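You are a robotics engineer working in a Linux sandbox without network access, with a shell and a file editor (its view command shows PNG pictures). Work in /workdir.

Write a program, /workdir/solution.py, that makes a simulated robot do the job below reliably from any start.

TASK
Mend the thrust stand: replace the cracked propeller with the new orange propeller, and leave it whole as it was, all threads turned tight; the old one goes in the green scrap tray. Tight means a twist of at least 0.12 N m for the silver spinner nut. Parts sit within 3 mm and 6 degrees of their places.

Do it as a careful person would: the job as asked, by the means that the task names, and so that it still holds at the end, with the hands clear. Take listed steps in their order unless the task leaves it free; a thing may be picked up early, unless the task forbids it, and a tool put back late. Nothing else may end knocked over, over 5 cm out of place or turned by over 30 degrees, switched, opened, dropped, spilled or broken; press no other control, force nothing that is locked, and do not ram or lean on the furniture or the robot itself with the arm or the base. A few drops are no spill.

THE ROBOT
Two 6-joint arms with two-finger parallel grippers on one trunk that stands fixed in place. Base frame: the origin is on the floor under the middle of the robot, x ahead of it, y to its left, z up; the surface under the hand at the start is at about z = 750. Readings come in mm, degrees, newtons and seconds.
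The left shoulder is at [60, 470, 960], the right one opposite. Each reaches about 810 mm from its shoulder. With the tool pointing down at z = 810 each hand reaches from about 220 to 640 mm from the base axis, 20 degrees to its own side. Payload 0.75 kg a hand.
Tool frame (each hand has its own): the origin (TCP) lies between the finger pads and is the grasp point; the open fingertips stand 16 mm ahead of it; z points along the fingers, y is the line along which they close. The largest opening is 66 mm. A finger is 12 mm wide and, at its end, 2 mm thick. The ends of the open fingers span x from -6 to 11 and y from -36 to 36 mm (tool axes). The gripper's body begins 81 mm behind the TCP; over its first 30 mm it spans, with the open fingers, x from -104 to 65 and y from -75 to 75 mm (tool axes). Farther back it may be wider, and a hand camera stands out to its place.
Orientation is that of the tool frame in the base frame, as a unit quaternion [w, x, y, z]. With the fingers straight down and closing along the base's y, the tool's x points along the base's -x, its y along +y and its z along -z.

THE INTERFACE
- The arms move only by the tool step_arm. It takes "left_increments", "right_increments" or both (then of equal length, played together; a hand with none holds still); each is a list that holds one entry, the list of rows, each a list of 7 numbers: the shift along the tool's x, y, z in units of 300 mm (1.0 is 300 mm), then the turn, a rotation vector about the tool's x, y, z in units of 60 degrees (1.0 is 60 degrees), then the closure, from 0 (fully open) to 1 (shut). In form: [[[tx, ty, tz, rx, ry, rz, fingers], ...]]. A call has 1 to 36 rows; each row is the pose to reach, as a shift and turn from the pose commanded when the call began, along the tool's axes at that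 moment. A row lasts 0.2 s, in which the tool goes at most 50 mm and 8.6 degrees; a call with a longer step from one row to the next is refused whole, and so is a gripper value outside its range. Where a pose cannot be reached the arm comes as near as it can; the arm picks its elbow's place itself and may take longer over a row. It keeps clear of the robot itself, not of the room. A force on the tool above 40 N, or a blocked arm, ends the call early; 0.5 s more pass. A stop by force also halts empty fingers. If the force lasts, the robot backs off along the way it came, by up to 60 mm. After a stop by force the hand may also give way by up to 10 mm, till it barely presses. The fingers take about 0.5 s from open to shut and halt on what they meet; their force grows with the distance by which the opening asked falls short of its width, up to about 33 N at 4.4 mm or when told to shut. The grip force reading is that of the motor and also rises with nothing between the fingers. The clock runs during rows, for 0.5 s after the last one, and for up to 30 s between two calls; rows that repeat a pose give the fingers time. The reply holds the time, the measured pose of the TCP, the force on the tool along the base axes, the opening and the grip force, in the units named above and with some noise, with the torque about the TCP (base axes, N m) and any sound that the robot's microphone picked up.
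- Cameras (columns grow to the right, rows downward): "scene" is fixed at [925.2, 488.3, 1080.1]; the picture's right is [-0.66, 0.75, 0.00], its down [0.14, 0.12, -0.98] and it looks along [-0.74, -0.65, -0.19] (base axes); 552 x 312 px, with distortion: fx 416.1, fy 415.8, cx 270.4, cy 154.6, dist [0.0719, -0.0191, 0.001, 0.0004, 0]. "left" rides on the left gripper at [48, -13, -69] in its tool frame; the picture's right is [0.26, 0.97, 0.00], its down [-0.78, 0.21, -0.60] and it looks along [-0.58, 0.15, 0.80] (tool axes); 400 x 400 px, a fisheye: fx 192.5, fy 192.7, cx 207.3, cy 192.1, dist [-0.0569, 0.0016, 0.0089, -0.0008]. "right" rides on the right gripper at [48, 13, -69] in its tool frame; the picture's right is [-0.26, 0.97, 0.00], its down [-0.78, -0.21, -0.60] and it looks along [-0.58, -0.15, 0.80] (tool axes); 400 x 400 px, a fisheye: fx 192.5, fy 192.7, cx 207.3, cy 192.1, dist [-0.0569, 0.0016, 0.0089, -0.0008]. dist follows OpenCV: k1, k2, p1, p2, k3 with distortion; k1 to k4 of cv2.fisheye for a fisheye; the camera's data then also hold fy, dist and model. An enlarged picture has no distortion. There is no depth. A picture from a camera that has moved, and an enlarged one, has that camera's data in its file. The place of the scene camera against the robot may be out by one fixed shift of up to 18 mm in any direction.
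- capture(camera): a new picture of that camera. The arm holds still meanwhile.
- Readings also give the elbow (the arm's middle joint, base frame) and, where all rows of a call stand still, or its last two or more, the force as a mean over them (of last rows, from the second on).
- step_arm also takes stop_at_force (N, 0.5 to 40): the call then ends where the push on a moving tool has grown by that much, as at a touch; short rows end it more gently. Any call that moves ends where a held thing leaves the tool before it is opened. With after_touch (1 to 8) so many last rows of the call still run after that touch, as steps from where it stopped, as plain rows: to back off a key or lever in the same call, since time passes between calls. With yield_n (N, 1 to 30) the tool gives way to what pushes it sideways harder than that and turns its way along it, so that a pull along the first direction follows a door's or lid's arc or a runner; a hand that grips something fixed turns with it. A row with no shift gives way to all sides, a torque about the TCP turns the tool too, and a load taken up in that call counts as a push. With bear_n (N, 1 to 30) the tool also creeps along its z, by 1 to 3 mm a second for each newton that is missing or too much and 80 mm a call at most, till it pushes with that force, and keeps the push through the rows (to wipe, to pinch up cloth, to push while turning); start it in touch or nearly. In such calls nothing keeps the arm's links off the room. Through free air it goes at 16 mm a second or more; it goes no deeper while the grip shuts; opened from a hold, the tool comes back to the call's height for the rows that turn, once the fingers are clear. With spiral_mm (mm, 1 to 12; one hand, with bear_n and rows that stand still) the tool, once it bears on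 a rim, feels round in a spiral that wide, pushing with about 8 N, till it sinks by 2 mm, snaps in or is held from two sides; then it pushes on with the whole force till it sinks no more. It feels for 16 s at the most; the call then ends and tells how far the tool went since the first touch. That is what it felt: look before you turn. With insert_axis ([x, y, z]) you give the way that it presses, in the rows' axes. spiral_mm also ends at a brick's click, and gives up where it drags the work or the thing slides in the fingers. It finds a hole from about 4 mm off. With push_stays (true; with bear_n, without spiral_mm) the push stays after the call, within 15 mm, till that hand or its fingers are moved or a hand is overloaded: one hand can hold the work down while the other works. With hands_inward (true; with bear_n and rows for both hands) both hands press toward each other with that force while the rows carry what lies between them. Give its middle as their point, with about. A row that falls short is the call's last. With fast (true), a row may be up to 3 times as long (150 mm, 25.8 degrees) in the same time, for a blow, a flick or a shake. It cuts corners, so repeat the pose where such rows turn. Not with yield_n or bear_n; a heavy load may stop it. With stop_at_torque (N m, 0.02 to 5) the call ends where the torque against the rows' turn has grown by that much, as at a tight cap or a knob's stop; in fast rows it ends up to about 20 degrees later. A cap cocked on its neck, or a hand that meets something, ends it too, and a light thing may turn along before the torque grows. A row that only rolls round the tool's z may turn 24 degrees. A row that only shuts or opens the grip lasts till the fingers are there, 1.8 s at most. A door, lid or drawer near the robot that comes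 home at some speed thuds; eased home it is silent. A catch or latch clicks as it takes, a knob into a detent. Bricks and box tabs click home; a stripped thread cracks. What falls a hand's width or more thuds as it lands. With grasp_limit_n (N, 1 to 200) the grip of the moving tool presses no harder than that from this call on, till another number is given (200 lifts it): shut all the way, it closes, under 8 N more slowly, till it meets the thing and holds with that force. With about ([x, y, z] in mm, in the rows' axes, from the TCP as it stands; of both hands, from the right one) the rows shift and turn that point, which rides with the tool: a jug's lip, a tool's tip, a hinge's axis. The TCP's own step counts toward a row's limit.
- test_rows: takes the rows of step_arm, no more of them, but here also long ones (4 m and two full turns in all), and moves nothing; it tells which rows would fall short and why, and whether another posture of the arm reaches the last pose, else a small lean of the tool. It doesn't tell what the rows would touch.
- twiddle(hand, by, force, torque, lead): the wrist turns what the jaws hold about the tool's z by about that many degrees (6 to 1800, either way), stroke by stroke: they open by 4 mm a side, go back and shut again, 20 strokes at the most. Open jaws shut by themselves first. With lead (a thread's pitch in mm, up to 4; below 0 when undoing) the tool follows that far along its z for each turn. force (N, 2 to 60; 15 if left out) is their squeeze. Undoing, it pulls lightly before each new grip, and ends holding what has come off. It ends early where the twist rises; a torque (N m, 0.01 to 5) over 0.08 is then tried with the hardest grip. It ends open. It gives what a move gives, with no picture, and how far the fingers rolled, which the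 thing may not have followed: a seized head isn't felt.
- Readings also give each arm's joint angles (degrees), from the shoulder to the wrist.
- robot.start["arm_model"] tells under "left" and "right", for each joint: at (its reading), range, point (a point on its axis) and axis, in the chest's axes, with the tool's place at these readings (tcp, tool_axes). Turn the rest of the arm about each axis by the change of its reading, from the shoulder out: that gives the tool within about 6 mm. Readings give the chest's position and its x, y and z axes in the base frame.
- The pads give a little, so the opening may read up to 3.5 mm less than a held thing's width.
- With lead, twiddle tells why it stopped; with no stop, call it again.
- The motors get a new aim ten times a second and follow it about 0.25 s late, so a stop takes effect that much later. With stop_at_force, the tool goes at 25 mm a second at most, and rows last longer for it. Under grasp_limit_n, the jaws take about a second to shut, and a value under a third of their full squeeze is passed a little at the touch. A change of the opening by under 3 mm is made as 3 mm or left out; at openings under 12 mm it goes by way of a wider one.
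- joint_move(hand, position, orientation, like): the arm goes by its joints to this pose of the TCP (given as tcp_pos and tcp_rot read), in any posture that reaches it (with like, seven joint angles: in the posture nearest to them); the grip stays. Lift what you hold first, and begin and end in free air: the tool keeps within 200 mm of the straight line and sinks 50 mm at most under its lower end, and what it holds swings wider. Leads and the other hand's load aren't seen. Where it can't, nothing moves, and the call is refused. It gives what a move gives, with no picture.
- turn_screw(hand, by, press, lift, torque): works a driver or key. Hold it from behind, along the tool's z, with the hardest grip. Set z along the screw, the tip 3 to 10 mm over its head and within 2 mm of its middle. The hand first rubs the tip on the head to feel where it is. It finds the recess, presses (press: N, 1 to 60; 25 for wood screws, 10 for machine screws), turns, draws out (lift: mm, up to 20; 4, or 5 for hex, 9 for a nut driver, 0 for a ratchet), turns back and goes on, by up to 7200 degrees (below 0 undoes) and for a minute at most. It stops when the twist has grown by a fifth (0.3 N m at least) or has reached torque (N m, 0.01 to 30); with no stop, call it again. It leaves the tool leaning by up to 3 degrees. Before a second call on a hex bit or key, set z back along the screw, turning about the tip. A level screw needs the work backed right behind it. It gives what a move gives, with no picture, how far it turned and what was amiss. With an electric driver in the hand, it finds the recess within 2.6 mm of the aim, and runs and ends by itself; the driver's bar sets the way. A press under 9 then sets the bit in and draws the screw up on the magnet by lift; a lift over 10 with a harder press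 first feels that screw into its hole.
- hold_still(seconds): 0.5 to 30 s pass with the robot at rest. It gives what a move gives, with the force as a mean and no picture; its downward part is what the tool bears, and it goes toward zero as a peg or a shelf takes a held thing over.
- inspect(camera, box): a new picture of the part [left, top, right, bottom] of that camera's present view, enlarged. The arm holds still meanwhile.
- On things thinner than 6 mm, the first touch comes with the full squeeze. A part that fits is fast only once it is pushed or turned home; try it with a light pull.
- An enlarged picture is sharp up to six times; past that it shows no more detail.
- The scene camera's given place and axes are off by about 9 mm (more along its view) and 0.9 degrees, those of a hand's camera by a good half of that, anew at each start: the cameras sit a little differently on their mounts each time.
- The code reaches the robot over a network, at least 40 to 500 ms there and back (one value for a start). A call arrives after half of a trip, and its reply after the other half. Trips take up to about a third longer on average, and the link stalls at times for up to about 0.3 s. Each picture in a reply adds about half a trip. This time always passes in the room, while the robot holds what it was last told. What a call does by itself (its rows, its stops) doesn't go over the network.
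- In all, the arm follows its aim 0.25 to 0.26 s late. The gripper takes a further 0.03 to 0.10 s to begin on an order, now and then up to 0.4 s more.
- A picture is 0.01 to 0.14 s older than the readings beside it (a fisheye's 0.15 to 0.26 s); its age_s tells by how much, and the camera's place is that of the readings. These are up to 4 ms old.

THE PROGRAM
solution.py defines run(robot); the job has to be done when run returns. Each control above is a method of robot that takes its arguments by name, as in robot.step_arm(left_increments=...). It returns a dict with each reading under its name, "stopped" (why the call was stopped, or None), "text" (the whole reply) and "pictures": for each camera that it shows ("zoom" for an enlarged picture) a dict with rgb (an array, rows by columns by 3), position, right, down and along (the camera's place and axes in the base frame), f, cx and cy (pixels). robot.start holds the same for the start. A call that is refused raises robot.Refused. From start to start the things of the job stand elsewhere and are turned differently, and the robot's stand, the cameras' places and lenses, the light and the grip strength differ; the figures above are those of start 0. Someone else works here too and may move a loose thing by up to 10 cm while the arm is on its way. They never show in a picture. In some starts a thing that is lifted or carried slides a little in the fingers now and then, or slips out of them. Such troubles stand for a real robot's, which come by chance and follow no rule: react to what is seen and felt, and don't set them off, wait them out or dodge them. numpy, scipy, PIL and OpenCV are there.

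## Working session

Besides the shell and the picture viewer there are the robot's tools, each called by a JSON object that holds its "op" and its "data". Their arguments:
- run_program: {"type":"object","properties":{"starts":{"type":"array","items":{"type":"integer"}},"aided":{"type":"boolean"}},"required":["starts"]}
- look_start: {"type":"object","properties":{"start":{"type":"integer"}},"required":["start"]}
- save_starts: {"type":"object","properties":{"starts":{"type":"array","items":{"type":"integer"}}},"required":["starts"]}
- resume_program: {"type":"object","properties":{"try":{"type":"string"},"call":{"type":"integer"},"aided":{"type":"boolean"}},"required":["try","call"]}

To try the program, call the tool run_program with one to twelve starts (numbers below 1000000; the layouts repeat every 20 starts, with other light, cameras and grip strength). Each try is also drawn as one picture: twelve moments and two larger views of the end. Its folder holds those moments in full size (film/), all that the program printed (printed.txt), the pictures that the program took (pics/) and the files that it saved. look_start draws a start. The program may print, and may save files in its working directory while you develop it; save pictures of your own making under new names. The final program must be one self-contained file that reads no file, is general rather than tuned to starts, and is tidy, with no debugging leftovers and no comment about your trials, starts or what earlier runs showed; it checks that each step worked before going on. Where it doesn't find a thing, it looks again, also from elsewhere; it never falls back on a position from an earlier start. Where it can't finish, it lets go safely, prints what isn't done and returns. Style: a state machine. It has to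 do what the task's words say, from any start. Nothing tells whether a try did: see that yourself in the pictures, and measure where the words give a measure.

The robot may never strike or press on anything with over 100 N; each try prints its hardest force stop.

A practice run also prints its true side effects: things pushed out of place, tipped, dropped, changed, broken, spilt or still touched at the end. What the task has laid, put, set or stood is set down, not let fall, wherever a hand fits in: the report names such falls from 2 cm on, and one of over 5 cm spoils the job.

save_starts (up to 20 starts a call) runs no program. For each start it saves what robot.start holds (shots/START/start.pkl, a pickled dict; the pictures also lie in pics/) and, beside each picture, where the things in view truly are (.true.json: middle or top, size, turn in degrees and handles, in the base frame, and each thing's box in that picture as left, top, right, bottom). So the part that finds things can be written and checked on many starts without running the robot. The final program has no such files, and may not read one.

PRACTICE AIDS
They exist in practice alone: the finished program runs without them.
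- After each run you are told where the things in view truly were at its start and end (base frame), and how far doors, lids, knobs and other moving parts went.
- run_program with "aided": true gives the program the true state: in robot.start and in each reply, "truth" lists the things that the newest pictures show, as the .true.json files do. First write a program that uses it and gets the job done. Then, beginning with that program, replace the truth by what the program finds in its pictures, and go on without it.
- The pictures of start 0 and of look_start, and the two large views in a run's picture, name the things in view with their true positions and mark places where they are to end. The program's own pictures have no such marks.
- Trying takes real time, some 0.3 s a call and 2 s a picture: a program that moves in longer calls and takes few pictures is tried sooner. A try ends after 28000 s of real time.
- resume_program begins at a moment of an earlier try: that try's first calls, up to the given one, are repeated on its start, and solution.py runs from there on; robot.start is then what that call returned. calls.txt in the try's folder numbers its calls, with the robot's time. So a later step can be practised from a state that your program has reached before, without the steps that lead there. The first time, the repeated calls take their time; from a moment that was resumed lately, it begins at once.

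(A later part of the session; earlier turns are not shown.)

```bash
cd /workdir && cat src/f_job.py
```

```text
# ---------------------------------------------------------------- moving the parts

SEARCH = ((0, 0), (0, 110), (0, -110), (100, 0), (-70, 0), (60, 220), (60, -220), (-60, 220), (-60, -220))
VIEWING_DISTANCES = (235, 195, 275)
TWIST_WANTED, TWIST_ENOUGH = 0.27, 0.16


def squared_up(yaw):
    """The heading of the plate's edge if blades lie nearly along it: the edge shows it better than a cracked blade."""
    off = wrapped(yaw, 90)
    return yaw - off if abs(off) < 6 else yaw


def felt_tip(touches, eye):
    """Where the shaft's tip is, from the places at which a part has touched it.

    A picture tells a direction better than a distance, so the tip lies along the line of sight to the motor.
    """
    error, sight = np.mean(touches, axis=0)[2] - (SHAFT_TOP + 1), eye - 70 * Z
    return SHAFT_TOP * Z + sight / sight[2] * (error if abs(error) > 2 else 0)


def next_aim(tip, touches):
    """The place near the tip at which a bore is likeliest to go over it, after it didn't at the touches."""
    places = tip[:2] + grid(2.4, 0.3)
    odds = np.exp(-length(places - tip[:2]) ** 2)
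    for touch in touches:
        odds *= 0.1 + ramp(length(places - touch[:2]), 0.6, 1.4)
    return places[np.argmax(np.exp(-length(places[:, None] - places) ** 2 / 2) @ odds)]


class Worker:
    """What the two arms can do at the bench. A step that doesn't work raises Mishap."""

    def __init__(self, robot):
        self.arms = [Arm(robot, side) for side in ("left", "right")]
        self.bench = Bench()
        self.blades_yaw = None
        self.tried = []
        self.viewing_distance = VIEWING_DISTANCES[0]

    # Going about

    def rise(self, arm):
        if arm.pose[2, 3] < TRAVEL_Z - 5:
            arm.move(raised(arm, arm.pose))

    def go(self, arm, goal):
        """Up, across and down to a pose."""
        way = difference(goal, arm.pose)
        if length(way[:2]) > 30 or length(way[3:]) > 20:
            self.rise(arm)
            if length(way[3:]) > min(arm.roll_room(-1), arm.roll_room(1)):
                arm.roll((arm.roll_room(1) - arm.roll_room(-1)) / 2)
            if goal[2, 3] < TRAVEL_Z - 5:
                arm.move(raised(arm, goal))
        arm.move(goal, pace=15.0 if goal[2, 3] < TRAVEL_Z - 5 else None)

    def rest(self, arm):
        self.go(arm, shift(300, 380 * arm.outward, TRAVEL_Z + 55) @ DOWN)

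    def travel(self, arm, goal):
        """Go to a pose, or as near as the arm reaches, with the other arm out of the way."""
        other = self.other(arm)
        if other.pose[1, 3] * other.outward < 330:
            self.rest(other)
        self.go(arm, within_reach(arm, goal))

    def other(self, arm):
        return self.arms[arm is self.arms[0]]

    def holder(self):
        return next((arm for arm in self.arms if arm.held), None)

    def nearest_arm(self, point):
        return min(self.arms, key=lambda arm: length(arm.chain.shoulder - point))

    # Looking

    def look_over(self, point, distance=None, across=None):
        """Bring a camera over a point, or near it if that is among the things at the back. Gives the arm."""
        spot = np.array([min(point[0], self.bench.far - 80), np.clip(point[1], -400, 400), BENCH_Z])
        arm = self.holder() or self.nearest_arm(spot)
        self.travel(arm, viewpoint(arm, spot, distance or self.viewing_distance, across))
        return arm

    def seek(self, name, kind, point, radius, confirm=None, shunned=(), **viewing):
        """Look over a point, and then round it, for a thing. What looks like it is looked at again from above.

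        confirm(arm, pose) then gives the result, or None if it is something else after all.
        """
        shunned, far, size = list(shunned), self.bench.far, LOOKS[kind].size
        for offset in SEARCH:
            middle = point + (*offset, 0)
            view = self.look_over(middle, **viewing).look()
            for _ in range(6):
                rough = match(view, kind, middle, radius, shunned, far)
                if rough is None:
                    break
                arm = self.look_over(rough[:3, 3], **viewing)
                found = match(arm.look(), kind, rough[:3, 3], 10 + size / 2, shunned, far)
                if found is not None and confirm:
                    found = confirm(arm, found)
                if found is not None:
                    return found
                shunned.append((rough[:3, 3], 15 + size / 3))
        raise Mishap(f"the {name} is not to be seen", weight=5)

    def orient(self, arm):
        """Look down on the stand, to find it afresh and to correct the arm."""
        bench = self.bench
        for distance in (250, 210, 290):
            self.travel(arm, viewpoint(arm, apply(bench.stand, Z * PLATE_TOP), distance))
            rough = match(arm.look(), "stand", bench.stand[:3, 3], 140)
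            if rough is not None:
                bench.stand = rough @ turn(Z * 180 * (rough[:3, 0] @ bench.stand[:3, 0] < 0))
            if bench.see_stand(arm) and bench.see_stand(arm):
                return
        raise Mishap("the stand is not to be seen")

    def watch_stand(self, arm, glimpse=False):
        if not self.bench.see_stand(arm, glimpse):
            raise Mishap("the stand is not where it was")

    def find_tray(self):
        """Find the tray afresh. The hand is held across it, so that a propeller in it hides neither end."""
        tray = self.bench.tray
        self.bench.tray = self.seek("tray", "tray", tray[:3, 3], 150, across=heading(tray[:3, 0]))

    def find_part(self, part, radius=130):
        """Find a loose part afresh: where it was, or else round there."""
        bench, spot = self.bench, spot_of(part.kind, part.pose)
        spot = level(spot, BENCH_Z + PEG_SEAT if part.place == "peg" else bench.floor_under(spot[:3, 3]))
        shunned = [(bench.stand[:3, 3], 100 if part is bench.new and bench.old.place == "stand" else 28)]
        shunned += [(bench.pose_of(other)[:3, 3], 50 if part.kind == other.kind else 15) for other in bench.parts
                    if other is not part and other.place != "lost"]

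        def apart(pose, margin):
            return all(length(pose[:2, 3] - place[:2]) > distance + margin for place, distance in shunned)

        def confirm(arm, rough):
            pose = bench.identify(arm, part, rough)
            return pose if pose is not None and apart(pose, 0) else None

        seen = confirm(self.look_over(spot[:3, 3]), spot) if apart(spot, 20) else None
        if seen is None:
            seen = self.seek(part.name, part.kind, spot[:3, 3], radius, confirm, shunned)
        part.pose = seen
        note("FOUND", part.name, untwist(seen))
        if part.place == "peg":
            bench.peg = level(seen, BENCH_Z)
        elif part.place == "lost":
            part.place = "bench"

    def check_held(self, arm):
        if not self.bench.see_held(arm):
            raise Mishap(f"the {arm.held.name} is not seen in the fingers")

    def on_stand(self, arm):
        """The held part's pose in the stand's frame."""
        return inverse(self.bench.stand) @ arm.pose @ arm.held.pose

    def seen_on_shaft(self, part, arm=None):
        """A part's pose in the stand's frame, if it is seen on the shaft: from where an arm is, or from around."""
        bench = self.bench
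        for aside in ([None] if arm else []) + [0, 50, -50]:
            if aside is not None:
                arm = self.nearest_arm(bench.stand[:3, 3])
                arm.set_fingers(PART_OPENING)
                bearing = arm.shoulder_bearing(bench.stand[:3, 3]) + aside
                self.travel(arm, shift(*bench.stand[:2, 3], TRAVEL_Z - 6) @ pointing(bearing, 0))
            self.watch_stand(arm)
            seen = bench.see_part(arm, part, 5)
            if seen is not None and length(seen[:2, 3] - bench.stand[:2, 3]) < 2.5:
                note("ON SHAFT", part.name, untwist(inverse(bench.stand) @ seen))
                return inverse(bench.stand) @ seen
        return None

    def see_blades(self, part):
        """Look down on a propeller on the stand. Gives the heading of its blades in the stand's frame."""
        bench = self.bench
        arm = self.nearest_arm(bench.stand[:3, 3])
        self.orient(arm)
        yaw = heading((inverse(bench.stand) @ along_blades(arm.look(), bench.pose_of(part)))[:3, 0])
        note("BLADES", yaw)
        part.pose = seated("propeller") @ turn(Z * yaw)
        return yaw

    def askew(self):
        """How far the new propeller is turned from how the old one sat."""
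        return abs(wrapped(self.see_blades(self.bench.new) - self.blades_yaw, 180))

    def loosely_seated(self, part):
        """A part's pose on the stand when it has just been put over the shaft."""
        return shift(z=SEAT[part.kind] + THREAD_LENGTH * (part.kind == "nut")) @ turn(Z * self.blades_yaw)

    # Choosing

    def plan(self, part, holds, goals=None):
        """The arm and the hold that best take a part to one of the goals, or else to a free spot, if there are any.

        holds is a list of groups of holds. Those that come later in it are less welcome, as are those that just failed.
        """
        pose, boxes, best = self.bench.pose_of(part), self.bench.obstacles(part), (np.inf, None)
        for rank, group in enumerate(holds):
            for arm in self.arms:
                hands = pose @ np.array(group)
                costs = 7.5 * rank + awkwardness(arm, hands, boxes)
                for failed in self.tried:
                    costs += [20 * (length(difference(hand, failed)) < 12) for hand in hands]
                for index in np.argsort(costs)[:3]:
                    if costs[index] < best[0]:
                        cost = costs[index] + (awkwardness(arm, np.array(goals) @ group[index], boxes).min() if goals
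                                               else self.parking(arm, part, group[index])[0])
                        best = min(best, (cost, (arm, group[index])), key=lambda choice: choice[0])
        note("PLAN", part.name, best[0], best[1] and (best[1][0].side, round(lean_of(-best[1][1][:3, 2])), round(heading(best[1][1][:3, 0]))))
        return best[1]

    def best_goal(self, arm, goals):
        """The goal to which an arm best brings the part that it holds."""
        part = arm.held
        costs = awkwardness(arm, np.array(goals) @ inverse(part.pose), self.bench.obstacles(part))
        note("GOAL", costs.min())
        return goals[costs.argmin()]

    def parking(self, arm, part, hold):
        """The cost and the pose of the best way to put a part on the bench beside the stand, from a hold.

        A part that can't be set upright from that hold is laid so that a hand can take it well for that.
        """
        boxes, rest = self.bench.obstacles(part), resting(part.kind, hold)
        spots = [self.bench.stand @ shift(x, y) @ turn(Z * 90) for x in (-105, 105, 130) for y in range(-125, 126, 25)]
        spine = np.linspace(-X, X, 9) * part.footprint[0]
        spots = np.array([pose for spot in spots if clearance(spot[None, :3, 3], boxes) > 44
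                          and clearance(apply(spot, spine), boxes) > 18 for pose in part.turned_all_ways(spot)])
        if not len(spots):
            return np.inf, None
        costs = awkwardness(arm, spots @ rest @ hold, boxes)
        if tilt_of(rest) > 50:
            hands = spots @ tilted(part.kind, 90) @ side_hold(part.kind, 90 - TIPPING_LEAN, 0)
            costs += np.min([awkwardness(taker, hands, boxes) for taker in self.arms], axis=0, initial=300)
        return costs.min(), spots[costs.argmin()] @ rest

    # Handling a part

    def take(self, part, choice):
        """Grip a part with the arm and the hold that were chosen, and lift it. Gives the arm, if the part came up."""
        if choice is None:
            raise Mishap(f"no hand can move the {part.name}", weight=4)
        bench, (arm, hold), on_stand = self.bench, choice, part.place == "stand"
        tight = room_for(np.array([bench.pose_of(part) @ hold]), bench.obstacles(part))[0] < 10
        self.tried.append(bench.pose_of(part) @ hold)
        arm.set_fingers(TIGHT_OPENING if tight and not on_stand else PART_OPENING)
        self.travel(arm, shift(z=45) @ bench.pose_of(part) @ hold)
        for radius in (20, 6):
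            if on_stand:
                self.watch_stand(arm)
            elif bench.see_part(arm, part, radius) is None:
                raise Mishap(f"the {part.name} is not where it was")
            arm.move(bench.pose_of(part) @ hold, pace=12.0)
        arm.settle(bench.pose_of(part) @ hold)
        arm.set_fingers(0)
        if not arm.grips(part.kind):
            raise Mishap(f"the fingers missed the {part.name}", doubtful=part)
        was, low = (part.place, part.pose), arm.pose
        arm.gripped = inverse(arm.pose) @ bench.pose_of(part)
        arm.held, part.place, part.pose = part, "hand", arm.gripped
        self.check_held(arm)
        self.tried.clear()
        if arm.slide(SHAFT_TOP + 8 - self.on_stand(arm)[2, 3] if on_stand else 15, 3.0, 12.0):
            if not on_stand or bench.see_stand(arm, glimpse=True) and self.on_stand(arm)[2, 3] > SHAFT_TOP + 1:
                return arm
        arm.slide(arm.miss(low)[2] - 3)
        self.let_go(arm, *was)
        return None

    def fetch(self, part, goals=None):
        """Get a part upright into a hand that can bring it to one of the goals. Gives the arm, if the part came up."""
        if part.place == "hand":
            return self.holder()
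        if part.place != "stand":
            self.find_part(part)
            self.stand_up(part)
        holds = [[top_hold(part.kind, bearing, lean) for bearing in part.yaws] for lean in LEANS]
        choice = self.plan(part, holds, goals)
        if choice is None and part.place == "bench":
            self.park(self.take(part, self.plan(part, holds)))
            choice = self.plan(part, holds, goals)
        return self.take(part, choice)

    def stand_up(self, part):
        """Take a part that lies tilted with the hand leaning one way, and put it down with the hand leaning the other.

        That has to be done more than once if the hand can't lean far enough.
        """
        for _ in range(5):
            tilt = tilt_of(part.pose)
            if tilt < 1:
                return
            self.park(self.take(part, self.plan(part, tilted_holds(part.kind, tilt))))
        raise Mishap(f"the {part.name} does not come to stand")

    def let_go(self, arm, place, pose):
        part = arm.held
        arm.set_fingers(2 * RADIUS[part.kind] + 15)
        arm.held, part.place, part.pose = None, place, pose

    def put_down(self, arm, place, goal):
        """Lower the held part till it bears on the bench or the tray's floor, and let go."""
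        part = arm.held
        arm.move(shift(z=35) @ goal @ inverse(part.pose), pace=20.0)
        self.bench.see_held(arm)
        hand = goal @ inverse(part.pose)
        arm.move(shift(z=12) @ hand, pace=10.0)
< truncated lines 317-373 >
            return freely, apply(inverse(bench.stand) @ arm.stopped_at, part.pose[:3, 3])

        self.travel(arm, over_tip(30) @ shift(y=-25 * np.sign(arm.mount[1, 3])))
        self.watch_stand(arm)
        self.check_held(arm)
        arm.move(over_tip(22))
        for _ in range(14):
            aim = next_aim(tip, touches)
            arm.move(over_tip(5, aim - drift), pace=10.0)
            self.watch_stand(arm, glimpse=True)
            self.check_held(arm)
            arm.settle(over_tip(0, aim - drift), 0.4, 1.5, hover=3.5)
            touch = slide_to(-6, step=2.0, force=7.0, swing=True)[1]
            note("PECK", part.name, aim, "met", touch, "reached", self.on_stand(arm)[:3, 3], "tip", tip)
            if length(touch[:2]) < 7:
                if touch[2] < tip[2] - 0.8:
                    freely, touch = slide_to(-depth - 8, force=7.0)
                    if freely:
                        raise Mishap(f"the {part.name} meets no seat")
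                if touch[2] < tip[2] - np.clip(depth - 8, 0.8, 8):
                    return
                drift += 0.5 * (touch[:2] - aim)
                touches.append(touch)
                tip = felt_tip(touches, apply(inverse(bench.stand) @ arm.pose, arm.mount[:3, 3]))
            slide_to(5 + max(SHAFT_TOP - tip[2], 0), step=3.0)
        raise Mishap(f"the {part.name} does not go over the shaft")

    def mount(self, part):
        """Put a part over the shaft, lower it as far as it goes, and see that it sits there."""
        bench, seat, arm = self.bench, self.loosely_seated(part), None
        if part.place != "stand":
            arm = self.fetch(part, part.turned_all_ways(bench.stand @ seat))
            if arm is None:
                raise Mishap(f"the {part.name} can't be lifted")
            pose = inverse(bench.stand) @ self.best_goal(arm, part.turned_all_ways(bench.stand @ seat))
            self.feel_for_shaft(arm, pose)
            note("SEAT", untwist(self.on_stand(arm)))
            self.let_go(arm, "stand", pose)
        seen = self.seen_on_shaft(part, arm)
        if seen is None:
            part.place, part.pose = "lost", bench.stand
            raise Mishap(f"the {part.name} is not on the shaft")
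        if abs(seen[2, 3] - seat[2, 3]) > 3:
            part.pose = level(seen, max(seen[2, 3], seat[2, 3]))
            self.set_aside(part)
            raise Mishap(f"the {part.name} did not go down to its seat")

    # Turning the nut

    def nut_hold(self, bearing):
        """The hand's pose that grips the nut on the stand, with the camera toward a bearing."""
        return shift(*self.bench.pose_of(self.bench.nut)[:3, 3]) @ top_hold("nut", bearing)

    def straddle_nut(self):
        """Bring the open fingers of the nearer arm down on both sides of the nut."""
        arm = self.nearest_arm(self.bench.stand[:3, 3])
        bearing = arm.shoulder_bearing(self.bench.stand[:3, 3])
        arm.set_fingers(PART_OPENING)
        self.travel(arm, shift(z=36) @ self.nut_hold(bearing))
        self.watch_stand(arm)
        arm.move(self.nut_hold(bearing), pace=12.0)
        return arm

    def grip_nut(self, arm, sign):
        """Open the fingers, wind the wrist back for a stroke this way, and shut them on the nut's middle.

        At the top of the thread the hand bears down a little, so that the nut stays on it.
        """
        nut = self.bench.nut
        arm.set_fingers(PART_OPENING)
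        arm.roll(-sign * arm.roll_room(-sign))
        self.watch_stand(arm)
        arm.settle(self.nut_hold(heading(arm.pose[:3, 0])))
        arm.set_fingers(0)
        if not arm.grips("nut"):
            raise Mishap("the fingers missed the nut", doubtful=nut)
        if nut.pose[2, 3] > SEAT["nut"] + THREAD_LENGTH - 1.5 * PITCH:
            arm.steer(arm.turns_to(shift(z=-2.5) @ arm.pose), free=False)

    def turn_nut(self, arm, by, **options):
        """Turn the gripped nut, and keep count of its height. Tells how far it turned."""
        nut, turned = self.bench.nut, arm.roll(by, **options)
        nut.pose = shift(z=np.clip(nut.pose[2, 3] - turned / 360 * PITCH, SEAT["nut"], SEAT["nut"] + THREAD_LENGTH))
        note("  turn", by, turned, "torque", arm.torque, arm.force, arm.opening, nut.pose[2, 3])
        if not arm.grips("nut"):
            raise Mishap("the fingers slid off the nut", doubtful=nut)
        return turned

    def wrist_friction(self, arm):
        """The torque that is read while the empty hand rolls the way that tightens."""
        readings = []
        for _ in range(6):
            arm.roll(2)
            readings.append(arm.torque)
        return np.mean(readings[2:])

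    def pull_tight(self, arm, friction):
        """Turn on in small steps till the nut takes the twist wanted. Gives the twist that it took last."""
        twists = [0.0, 0.0]
        for _ in range(20):
            self.turn_nut(arm, 2)
            twists.append(friction - arm.torque)
            if np.mean(twists[-2:]) > TWIST_WANTED or np.sum(np.greater(twists, TWIST_ENOUGH)) >= 12:
                break
        note("TWISTS", friction, np.array(twists))
        return np.mean(twists[-2:])

    # After a mishap

    def free_hand(self, arm):
        """Stop pushing, let go of what isn't carried, and rise."""
        arm.relax()
        part = arm.held
        if part:
            pose = self.on_stand(arm)
            on_shaft = length(pose[:2, 3]) < 4 and pose[2, 3] < SHAFT_TOP - 1.6
            if not arm.grips(part.kind) or on_shaft and not arm.slide(SEAT["propeller"] - 8 - pose[2, 3]):
                self.let_go(arm, "lost", shift(*level_point((arm.pose @ part.pose)[:3, 3])))
        elif arm.opening < PART_OPENING - 12:
            arm.set_fingers(PART_OPENING)
        self.rise(arm)

    def check_shaft_for(self, part):
        """See whether a part that was missed on the shaft, or that left the fingers over it, is there."""
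        stand, seen = self.bench.stand, None
        if part.place == "lost" and length(part.pose[:2, 3] - stand[:2, 3]) < 15:
            part.place, part.pose = "stand", self.loosely_seated(part)
        if part.place == "stand":
            try:
                seen = self.seen_on_shaft(part)
            finally:
                if seen is None:
                    part.place, part.pose = "lost", stand


# ---------------------------------------------------------------- the job

STEPS = {"survey": "find the stand, the tray and the new propeller",
         "unscrew": "undo the spinner nut",
         "park_nut": "take the nut off",
         "park_washer": "take the washer off",
         "scrap": "lay the cracked propeller in the tray",
         "fit_propeller": "fit the new propeller",
         "fit_washer": "fit the washer",
         "fit_nut": "fit the nut",
         "tighten": "turn the nut tight",
         "inspect": "check the finished work",
         "clear": "clear the hands"}
PATIENCE = 20


class Job(Worker):
    """The state machine. Each state is a method that gives the name of the next."""

    def __init__(self, robot):
        super().__init__(robot)
        self.troubles = (Mishap, robot.Refused, ValueError, cv2.error)
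        self.failed = []
        self.patience = PATIENCE
        self.doubtful = None
        self.tight = False

    def work(self):
        state = "survey"
        while state:
            note("=====", state)
            try:
                state = getattr(self, state)()
            except self.troubles as trouble:
                print(f"{state}: {trouble}")
                note("MISHAP", state, trouble)
                note(_tb.format_exc() if not isinstance(trouble, Mishap) else "")
                mishap = trouble if isinstance(trouble, Mishap) else Mishap(trouble)
                self.failed.append(mishap.retry or (state if state in STEPS else self.failed[-1]))
                self.doubtful = mishap.doubtful or self.doubtful
                self.patience -= mishap.weight
                state = "recover" if self.patience > 0 else "give_up"

    def survey(self):
        bench = self.bench
        middle = np.array([400, 0, BENCH_Z])
        for arm in self.arms:
            arm.set_fingers(FULL_OPENING)
            if not arm.calibrate():
                self.travel(arm, viewpoint(arm, middle + Y * 150 * arm.outward, 200 + 10 * len(self.failed)))
                if not arm.calibrate():
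                    raise Mishap(f"the {arm.side} camera does not make out its fingers")

        def on_plate(arm, blades):
            plate = match(arm.look(), "stand", level_point(blades[:3, 3]), 25)
            return None if plate is None else (plate, level(inverse(plate) @ blades, SEAT["propeller"]))

        bench.stand, blades = self.seek("stand", "propeller", middle + Z * SEAT["propeller"], 300, on_plate,
                                        distance=330)
        bench.old.pose = seated("propeller") @ turn(Z * heading(blades[:3, 0]))
        self.blades_yaw = squared_up(self.see_blades(bench.old))
        bench.old.pose = self.loosely_seated(bench.old)
        arm, first = self.nearest_arm(bench.stand[:3, 3]), bench.stand
        self.orient(self.other(arm))
        agreed = displaced(first, difference(bench.stand, first) / 2)
        note("ARMS DIFFER", difference(bench.stand, first)[[0, 1, 5]])
        bench.place_stand(self.other(arm), agreed)
        self.orient(arm)
        bench.place_stand(arm, agreed)
        middle, bench.far = bench.stand[:3, 3], bench.stand[0, 3] + 200
        bench.tray = self.seek("tray", "tray", middle, 400)
        bench.new.pose = shift(*middle)
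        self.find_part(bench.new, 400)
        return "unscrew"

    def unscrew(self):
        nut, self.tight = self.bench.nut, False
        if nut.place == "stand":
            arm = self.straddle_nut()
            left = 360 * ((SEAT["nut"] + THREAD_LENGTH - nut.pose[2, 3]) / PITCH + 0.5)
            while left > 5:
                self.grip_nut(arm, -1)
                left += self.turn_nut(arm, -min(left, arm.roll_room(-1)))
            arm.set_fingers(PART_OPENING)
        return "park_nut"

    def park_nut(self):
        if not self.take_off(self.bench.nut):
            self.bench.nut.pose = shift(z=-2 * PITCH) @ self.bench.nut.pose
            raise Mishap("the nut does not come off", "unscrew")
        return "park_washer"

    def park_washer(self):
        if not self.take_off(self.bench.washer):
            raise Mishap("the washer does not come off")
        return "scrap"

    def scrapped(self):
        """Whether the cracked propeller is seen to lie in the tray."""
        bench = self.bench
        self.find_part(bench.old)
        self.find_tray()
        note("IN TRAY", untwist(inverse(bench.tray) @ bench.old.pose))
        return lies_in_tray(bench.tray, bench.old.pose)

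    def scrap(self):
        bench, part = self.bench, self.bench.old
        self.make_room(bench.tray, TRAY_HALF)
        if part.place != "tray" or not self.scrapped():
            arm = self.fetch(part, part.turned_all_ways(bench.tray @ shift(z=TRAY_FLOOR)))
            if arm is None:
                raise Mishap("the cracked propeller can't be lifted")
            self.find_tray()
            goal = self.best_goal(arm, part.turned_all_ways(bench.tray @ shift(z=TRAY_FLOOR)))
            self.travel(arm, shift(z=80) @ goal @ inverse(part.pose))
            self.put_down(arm, "tray", goal)
            if not self.scrapped():
                raise Mishap("the cracked propeller does not lie in the tray")
        return "clear" if self.tight else "fit_propeller"

    def fit_propeller(self):
        self.make_room(self.bench.stand, (75, BLADE_SPAN + 30))
        self.mount(self.bench.new)
        if self.askew() > 3.5:
            self.set_aside(self.bench.new)
            raise Mishap("the new propeller sat askew")
        return "fit_washer"

    def fit_washer(self):
        self.mount(self.bench.washer)
        return "fit_nut"

    def fit_nut(self):
        self.mount(self.bench.nut)
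        return "tighten"

    def tighten(self):
        nut = self.bench.nut
        if nut.place != "stand":
            return "fit_nut"
        arm = self.straddle_nut()
        friction, turned, self.tight = self.wrist_friction(arm), 0, False
        while not self.tight:
            if turned > 360 * (THREAD_LENGTH / PITCH + 2.5):
                raise Mishap("the nut does not get tight", "unscrew")
            self.grip_nut(arm, 1)
            stroke = arm.roll_room(1) - 42
            went = self.turn_nut(arm, stroke, pace=9.0, stop_at_torque=0.1)
            turned += max(went, 30)
            if went < stroke - 5 or friction - arm.torque > 0.1:
                self.tight = self.pull_tight(arm, friction) > TWIST_ENOUGH
        note("TURNED", turned)
        arm.relax()
        arm.set_fingers(PART_OPENING)
        seen = self.seen_on_shaft(nut, arm)
        if seen is None:
            raise Mishap("the nut is not seen on the shaft", doubtful=nut)
        if seen[2, 3] > SEAT["nut"] + 2.8:
            raise Mishap("the nut is not down on its seat", "unscrew")
        return "inspect"

    def inspect(self):
        if self.askew() > 5:
            raise Mishap("the new propeller has turned", "unscrew")
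        return "scrap"

    def clear(self):
        for arm in self.arms:
            self.rest(arm)
        return None

    def recover(self):
        """Free the hands, find the stand afresh, and go back to the step that failed."""
        self.viewing_distance = VIEWING_DISTANCES[len(self.failed) % len(VIEWING_DISTANCES)]
        for arm in self.arms:
            self.free_hand(arm)
        if self.failed[-1] != "survey":
            for arm in self.arms:
                if not arm.held:
                    self.orient(arm)
            arm = self.holder()
            if arm and (self.failed[-2:] == [self.failed[-1]] * 2 or not self.bench.see_held(arm)
                        or lean_of(-inverse(arm.held.pose)[:3, 2]) > 45):
                self.park(arm)
                self.orient(arm)
            for part in self.bench.parts:
                if not self.holder() and (part is self.doubtful or part.place == "lost"):
                    self.check_shaft_for(part)
            self.doubtful = None
        return self.failed[-1]

    def give_up(self):
        """Put down what is held, clear the hands, and tell what is left to do."""
        for arm in self.arms:
            with suppress(*self.troubles):
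                self.free_hand(arm)
                if arm.held:
                    self.park(arm)
            with suppress(*self.troubles):
                if arm.held:
                    arm.slide(BENCH_Z - arm.pose[2, 3], 4.0)
                    arm.set_fingers(PART_OPENING)
                self.rest(arm)
        states = list(STEPS)
        print("Not done:", "; ".join(STEPS[state] for state in states[states.index(self.failed[-1]):-1]))
        return None


def run(robot):
    Job(robot).work()
```

```bash
cd /workdir && cat src/c2_find.py src/c_shapes.py
```

```text
# ---------------------------------------------------------------- finding things from afar
# A picture is laid flat on the level of a thing's top and searched for its plan by colour.
# Colours are logarithms, taken against the colour of the bench.

def orangeness(red, green, blue):
    return ramp(red - green, 0.13, 0.3) * ramp(green - blue, 0.05, 0.25)


def greenness(red, green, blue):
    return ramp(green - np.maximum(red, blue), 0.12, 0.3)


def slatiness(red, green, blue):
    return ramp(blue - red, 0.2, 0.36) * ramp(blue - green, 0.1, 0.2)


def blueness(red, green, blue):
    return ramp(blue - red, 0.25, 1.1)


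def roughness(red, green, blue):
    """Fine detail that runs every way, as on the nut but not at a shadow's edge."""
    fine = cv2.GaussianBlur(green, (0, 0), 0.8) - cv2.GaussianBlur(green, (0, 0), 2.0)
    slopes = np.gradient(fine)
    xx, xy, yy = (cv2.GaussianBlur(slopes[i] * slopes[j], (0, 0), 2.5) for i, j in ((0, 0), (0, 1), (1, 1)))
    weakest = np.sqrt(np.maximum(xx + yy - np.hypot(xx - yy, 2 * xy), 0) / 2)
    return ramp(weakest / np.median(weakest[weakest > 0]), 2, 6)


def box_plan(half):
    return lambda x, y: np.maximum(np.abs(x) - half[0], np.abs(y) - half[1])


def disc_plan(radius):
    return lambda x, y: np.hypot(x, y) - radius


def blades_plan(x, y):
    return np.maximum(np.abs(y) - np.interp(np.abs(x), (0, 14, 45, 89), (9, 5, 9, 4)), np.abs(x) - BLADE_SPAN)


def level_point(point):
    """The point on the bench under this one."""
    return np.array([point[0], point[1], BENCH_Z])


def square(radius, step):
    """The points of a level square, as rows by columns by 3."""
    steps = np.arange(-(radius // step), radius // step + 1) * step
    return np.stack(np.broadcast_arrays(steps[:, None], steps, 0.0), -1)


def lay_flat(view, points):
    """The picture's colours at a square of points, and which of the points it shows."""
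    local = apply(inverse(view.pose), points)
    colours = view.sample(cv2.GaussianBlur(view.rgb, (0, 0), 0.7), view.project(local))
    seen = view.shows(local.reshape(-1, 3)).reshape(points.shape[:2]) & (local[..., 2] > 0.42 * length(local))
    return np.moveaxis(np.log(colours + 8), -1, 0), seen


def coloured(view, points, colour):
    """How much each of a square of points has a colour, and which of the points the picture shows."""
    bench, seen = lay_flat(view, level_point(view.pose[:3, 3] + 50 * view.pose[:3, 2]) + square(200, 8.0))
    bench = bench[:, seen]
    white = np.median(bench[:, bench.sum(0) >= np.median(bench.sum(0))], axis=1)
    colours, seen = lay_flat(view, points)
    return (colour(*(colours - white[:, None, None])) * seen).astype(np.float32), seen


# For each kind of thing: its colour, its plan (how far a point lies outside it), its radius,
# the height at which that plan lies, and the score from which a match counts.
Look = namedtuple("Look", "colour plan size height needed")
LOOKS = {"stand": Look(slatiness, box_plan(PLATE_HALF), 85, PLATE_TOP, 0.15),
         "tray": Look(greenness, box_plan(TRAY_HALF), 115, TRAY_RIM - 2, 0.3),
         "propeller": Look(orangeness, blades_plan, BLADE_SPAN, 4.5, 0.25),
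         "washer": Look(blueness, disc_plan(11), 11, 7, 0.1),
         "nut": Look(roughness, disc_plan(12), 12, 12, 0.15)}


def match(view, kind, middle, radius, shunned=(), far=np.inf):
    """The level pose, within radius of middle, in which a thing best fits the picture, if it does.

    shunned lists look-alikes, as (place, distance to keep from it). The search ends at x = far.
    """
    colour, plan, size, height, needed = LOOKS[kind]
    step, band = (3.0, 14.0) if size > 20 else (1.0, 6.0)
    points = middle + square(radius + size, step)
    image = coloured(view, points + height * Z, colour)[0]
    allowed = (length(points - middle) <= radius) & (points[..., 0] < far)
    for place, distance in shunned:
        allowed &= length(points[..., :2] - place[:2]) > distance
    best = (None, needed)
    for yaw in np.arange(-90, 90, 3 if size > 20 else 180):
        outside = plan(*np.moveaxis(apply(turn(Z * -yaw), square(size + band, step)), -1, 0)[:2])
        inner, outer = ramp(-outside, -step / 2, step / 2), (outside > step / 2) & (outside < band)
        kernel = (inner / inner.sum() - outer / outer.sum()).astype(np.float32)
        scores = cv2.filter2D(image, -1, kernel, borderType=cv2.BORDER_CONSTANT) * allowed
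        if scores.max() > best[1]:
            best = (shift(*points.reshape(-1, 3)[scores.argmax()]) @ turn(Z * yaw), scores.max())
    note("match", kind, None if best[0] is None else untwist(best[0]), best[1])
    return best[0]


def along_blades(view, pose):
    """A propeller's pose, turned about its hub onto the blades in the picture."""
    points = square(BLADE_SPAN, 1.0)
    x, y = points[..., 0], points[..., 1]
    for _ in range(3):
        orange, seen = coloured(view, apply(pose, points + 4.5 * Z), orangeness)
        weights = orange * (seen[:, ::-1] & (np.abs(x) > 25) & (np.abs(y) < 0.2 * np.abs(x) + 12))
        pose = pose @ turn(Z * np.degrees((weights * x * y).sum() / max((weights * x * x).sum(), 1e5)))
    return pose


def clutter(view, point, radius=30):
    """The sharpest change of colour, per mm, on the bench round a point."""
    colours, seen = lay_flat(view, point + square(radius, 1.0))
    slopes = length(np.stack(np.gradient(colours, axis=(1, 2)), -1)).max(0)
    seen = cv2.erode(seen.astype(np.uint8), np.ones((7, 7), np.uint8)) > 0
    return np.percentile(slopes[seen], 99) if seen.mean() > 0.3 else 0.0

# ---------------------------------------------------------------- the shapes of the things
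# A part's frame lies in the middle of its underside. The stand's lies on the bench under
# the shaft, with the long side of its plate along y. A propeller's blades lie along its x.

BENCH_Z = 750.0
PLATE_HALF, PLATE_TOP = (55.0, 65.0), 19.6
SHAFT_RADIUS, SHAFT_TOP = 2.5, 111.0
SEAT = {"propeller": 85.0, "washer": 94.0, "nut": 103.0}
RADIUS = {"propeller": 9.0, "washer": 11.0, "nut": 11.9}
HEIGHT = {"propeller": 9.0, "washer": 9.0, "nut": 28.0}
WAIST = {"propeller": 4.5, "washer": 4.5, "nut": 8.5}
PITCH, THREAD_LENGTH = 0.8, 5.0
BORE_RADIUS = 2.75
COLLAR_RADIUS, KNURL_FOOT, KNURL_TOP = 8.5, 3.0, 14.0
DOME = ((10.5, 14.0), (9.0, 20.0), (5.0, 26.0), (0.9, 28.0))
BLADE_SPAN = 89.0
PEG_HALF, PEG_SEAT = (35.0, 25.0), 18.0
TRUNK_FRONT = 150.0
TRAY_HALF, TRAY_RIM, TRAY_FLOOR = (105.0, 45.0), 22.0, 4.0
TIP_Z, TIP_X, TIP_HALF = 16.0, 2.55, 5.0
BODIES = {"propeller": [(9, 0, 9)], "washer": [(11, 0, 9)],
          "nut": [(11.9, KNURL_FOOT, KNURL_TOP), (10, KNURL_TOP, 19), (8.5, 19, 23), (6, 23, 27)]}
PROFILES = {"propeller": ((9, 0), (9, 9)), "washer": ((11, 0), (11, 9)),
            "nut": ((COLLAR_RADIUS, 0), (11.5, KNURL_FOOT), (11.5, KNURL_TOP), *DOME)}
RESTING_TILTS = {"propeller": (0,), "washer": (0, 90), "nut": (0, 44, 90, 109)}


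def tilted(kind, tilt):
    """The pose of a part that touches the level z = 0, its waist over the origin and its top tilted toward x."""
    pose = turn(Y * tilt) @ shift(z=-WAIST[kind])
    return shift(z=-apply(pose, [(radius, 0, z) for radius, z in PROFILES[kind]])[:, 2].min()) @ pose


def seated(kind):
    return shift(z=SEAT[kind])


def finger_corners(opening, side, rise):
    """The corners of a finger's silhouette, up to some mm above its tip."""
    outer = np.array([TIP_X + TIP_HALF, side * (opening / 2 + 1.66), TIP_Z])
    front = np.array([TIP_X + TIP_HALF, side * opening / 2, TIP_Z])
    back = np.array([TIP_X - TIP_HALF, side * opening / 2, TIP_Z])
    return (outer + rise * np.array([0.196, side * 0.436, -1]), outer, front, back,
            back + rise * np.array([-0.341, side * 0.091, -1]))


def fingers_outline(opening):
    edges = []
    for side in (-1, 1):
        outer_end, outer, front, back, back_end = finger_corners(opening, side, 23)
        edges += [line(outer, outer_end, (1, side / 2, 0.5), DARK, 14),
                  line(back, back_end, (-1, -side, 0), DARK, 14),
                  line(back + X / 2, front - X / 2, (0, -side, 0.3), DARK, 8)]
    return np.vstack(edges)


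def fingers_screen(mount, opening):
    """Tells which points in the camera's frame have a finger before or just beside them."""
    hulls = []
    for side in (-1, 1):
        corners = apply(inverse(mount), finger_corners(opening, side, 62))
        hulls.append(cv2.convexHull((corners[:, :2] / corners[:, 2:]).astype(np.float32))[:, 0])

    def screen(points):
        flat = points[:, :2] / np.maximum(points[:, 2:], 1e-3)
        hidden = np.zeros(len(points), bool)
        for hull in hulls:
            inward = unit(np.roll(hull, -1, 0) - hull)[:, ::-1] * (-1, 1)
            hidden |= (((flat[:, None] - hull) * inward).sum(-1) > -0.008).all(1)
        return hidden
    return screen


def behind_part(eye, points, kind, margin=0.0):
    """Which points are hidden by a part; all is in the part's frame."""
    hidden = behind_drums(eye, points, [(r + margin, foot, top) for r, foot, top in BODIES[kind]])
    if kind == "propeller":
        sight = eye - points
        crossing = np.abs(points + sight * (4.5 - points[:, 2:]) / sight[:, 2:])
        width = np.interp(crossing[:, 0], (7, 10, 30, 50, 89, 93), (0, 5, 11, 12, 7, 0))
        hidden |= (crossing[:, 1] < width) & (points[:, 2] < 4)
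    return hidden


def part_screen(pose, kind):
    """Tells which points are hidden by a part at this pose; all is in the camera's frame."""
    to_part = inverse(pose)
    return lambda points: behind_part(to_part[:3, 3], apply(to_part, points), kind, 0.8)


def plate_outline(eye, mirrors=0.0):
    return slab(eye, PLATE_HALF, 3.0, PLATE_TOP, 1.6, BLUISH, mirrors)


def placed(pose, outline):
    """An outline carried into the frame in which its shape has this pose."""
    rotation = pose[:3, :3].T
    return np.c_[apply(pose, outline[:, :3]), outline[:, 3:6] @ rotation, outline[:, 6:9] @ rotation, outline[:, 9:]]


def placed_shape(pose, kind):
    """The shape of a part that has this pose."""
    to_part = inverse(pose)
    return lambda eye: placed(pose, OUTLINES[kind](apply(to_part, eye)))


def dome_outline(eye):
    """The silhouette of the nut's dome: it is that of the rings in its profile."""
    rings = np.vstack([circle(radius, z, ANY, 40) for radius, z in DOME])
    sight = turn(Z * heading(eye)) @ turn(Y * lean_of(unit(eye - KNURL_TOP * Z)))
    flat = apply(inverse(sight), rings[:, :3] - eye)
    corners = rings[cv2.convexHull((flat[:, :2] / flat[:, 2:]).astype(np.float32), returnPoints=False)[:, 0], :3]
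    sides = np.roll(corners, -1, 0) - corners
    return np.vstack([line(corner, corner + side, corner - KNURL_TOP * Z, ANY, int(length(side) // 1.5) + 1)
                      for corner, side in zip(corners, sides)])


def nut_outline(eye):
    """The knurl's ribs show their crests at its sides, and their mean radius between them."""
    radius = RADIUS["nut"]
    knurl = np.vstack([drum(eye, radius, KNURL_FOOT, KNURL_TOP), arc(eye, radius, KNURL_TOP, True)])
    knurl[:, :2] *= 1 - 0.035 * (unit(knurl[:, :2]) @ unit(eye[:2]))[:, None] ** 2
    ends = np.vstack([dome_outline(eye), drum(eye, COLLAR_RADIUS, 0, KNURL_FOOT)])
    return np.vstack([knurl[~behind_drums(eye, knurl[:, :3], BODIES["nut"][1:])],
                      ends[~behind_drums(eye, ends[:, :3], BODIES["nut"][:1])]])


def ring_outline(eye, kind="washer"):
    radius, height = RADIUS[kind], HEIGHT[kind]
    face = height if eye[2] > 0 else 0
    return np.vstack([drum(eye, radius, 0, height), arc(eye, radius, face, True), circle(BORE_RADIUS, face, ANY, 16)])


def hub_outline(eye):
    hub = ring_outline(eye, "propeller")
    return hub[(hub[:, 2] == HEIGHT["propeller"]) | (np.abs(hub[:, 1]) > 5)]


OUTLINES = {"nut": nut_outline, "washer": ring_outline, "propeller": hub_outline}
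SHARE_NEEDED = {"nut": 0.6, "washer": 0.7, "propeller": 0.62}


def stand_shape(stack):
    """The stand's shape with these parts on its shaft (kind: pose in the stand's frame)."""
    motor = [(18.85, 47.6, 52.1), (13.8, 58.1, 80.5), (8.0, 80.5, 85.0), (SHAFT_RADIUS, 85.0, SHAFT_TOP)]

    def shape(eye):
        edges = [plate_outline(eye, 0.35), arc(eye, 18.85, 52.1, False, np.negative(BLUE)),
                 arc(eye, 18.85, 47.6, True, np.negative(BLUE)), drum(eye, 13.8, 58.1, 80.5, DARK),
                 drum(eye, 8.0, 81.0, 85.0, np.negative(DARK), 32),
                 flanks(eye, SHAFT_RADIUS, 95.0, SHAFT_TOP - 1), arc(eye, SHAFT_RADIUS, SHAFT_TOP - 1, False, ANY, 16)]
        edges += [placed_shape(pose, kind)(eye) for kind, pose in stack.items() if kind != "nut"]
        outline = np.vstack(edges)
        hidden = behind_drums(eye, outline[:, :3], motor)
        for kind, pose in stack.items():
            hidden |= behind_part(apply(inverse(pose), eye), apply(inverse(pose), outline[:, :3]), kind)
        return outline[~hidden]
    return shape
```

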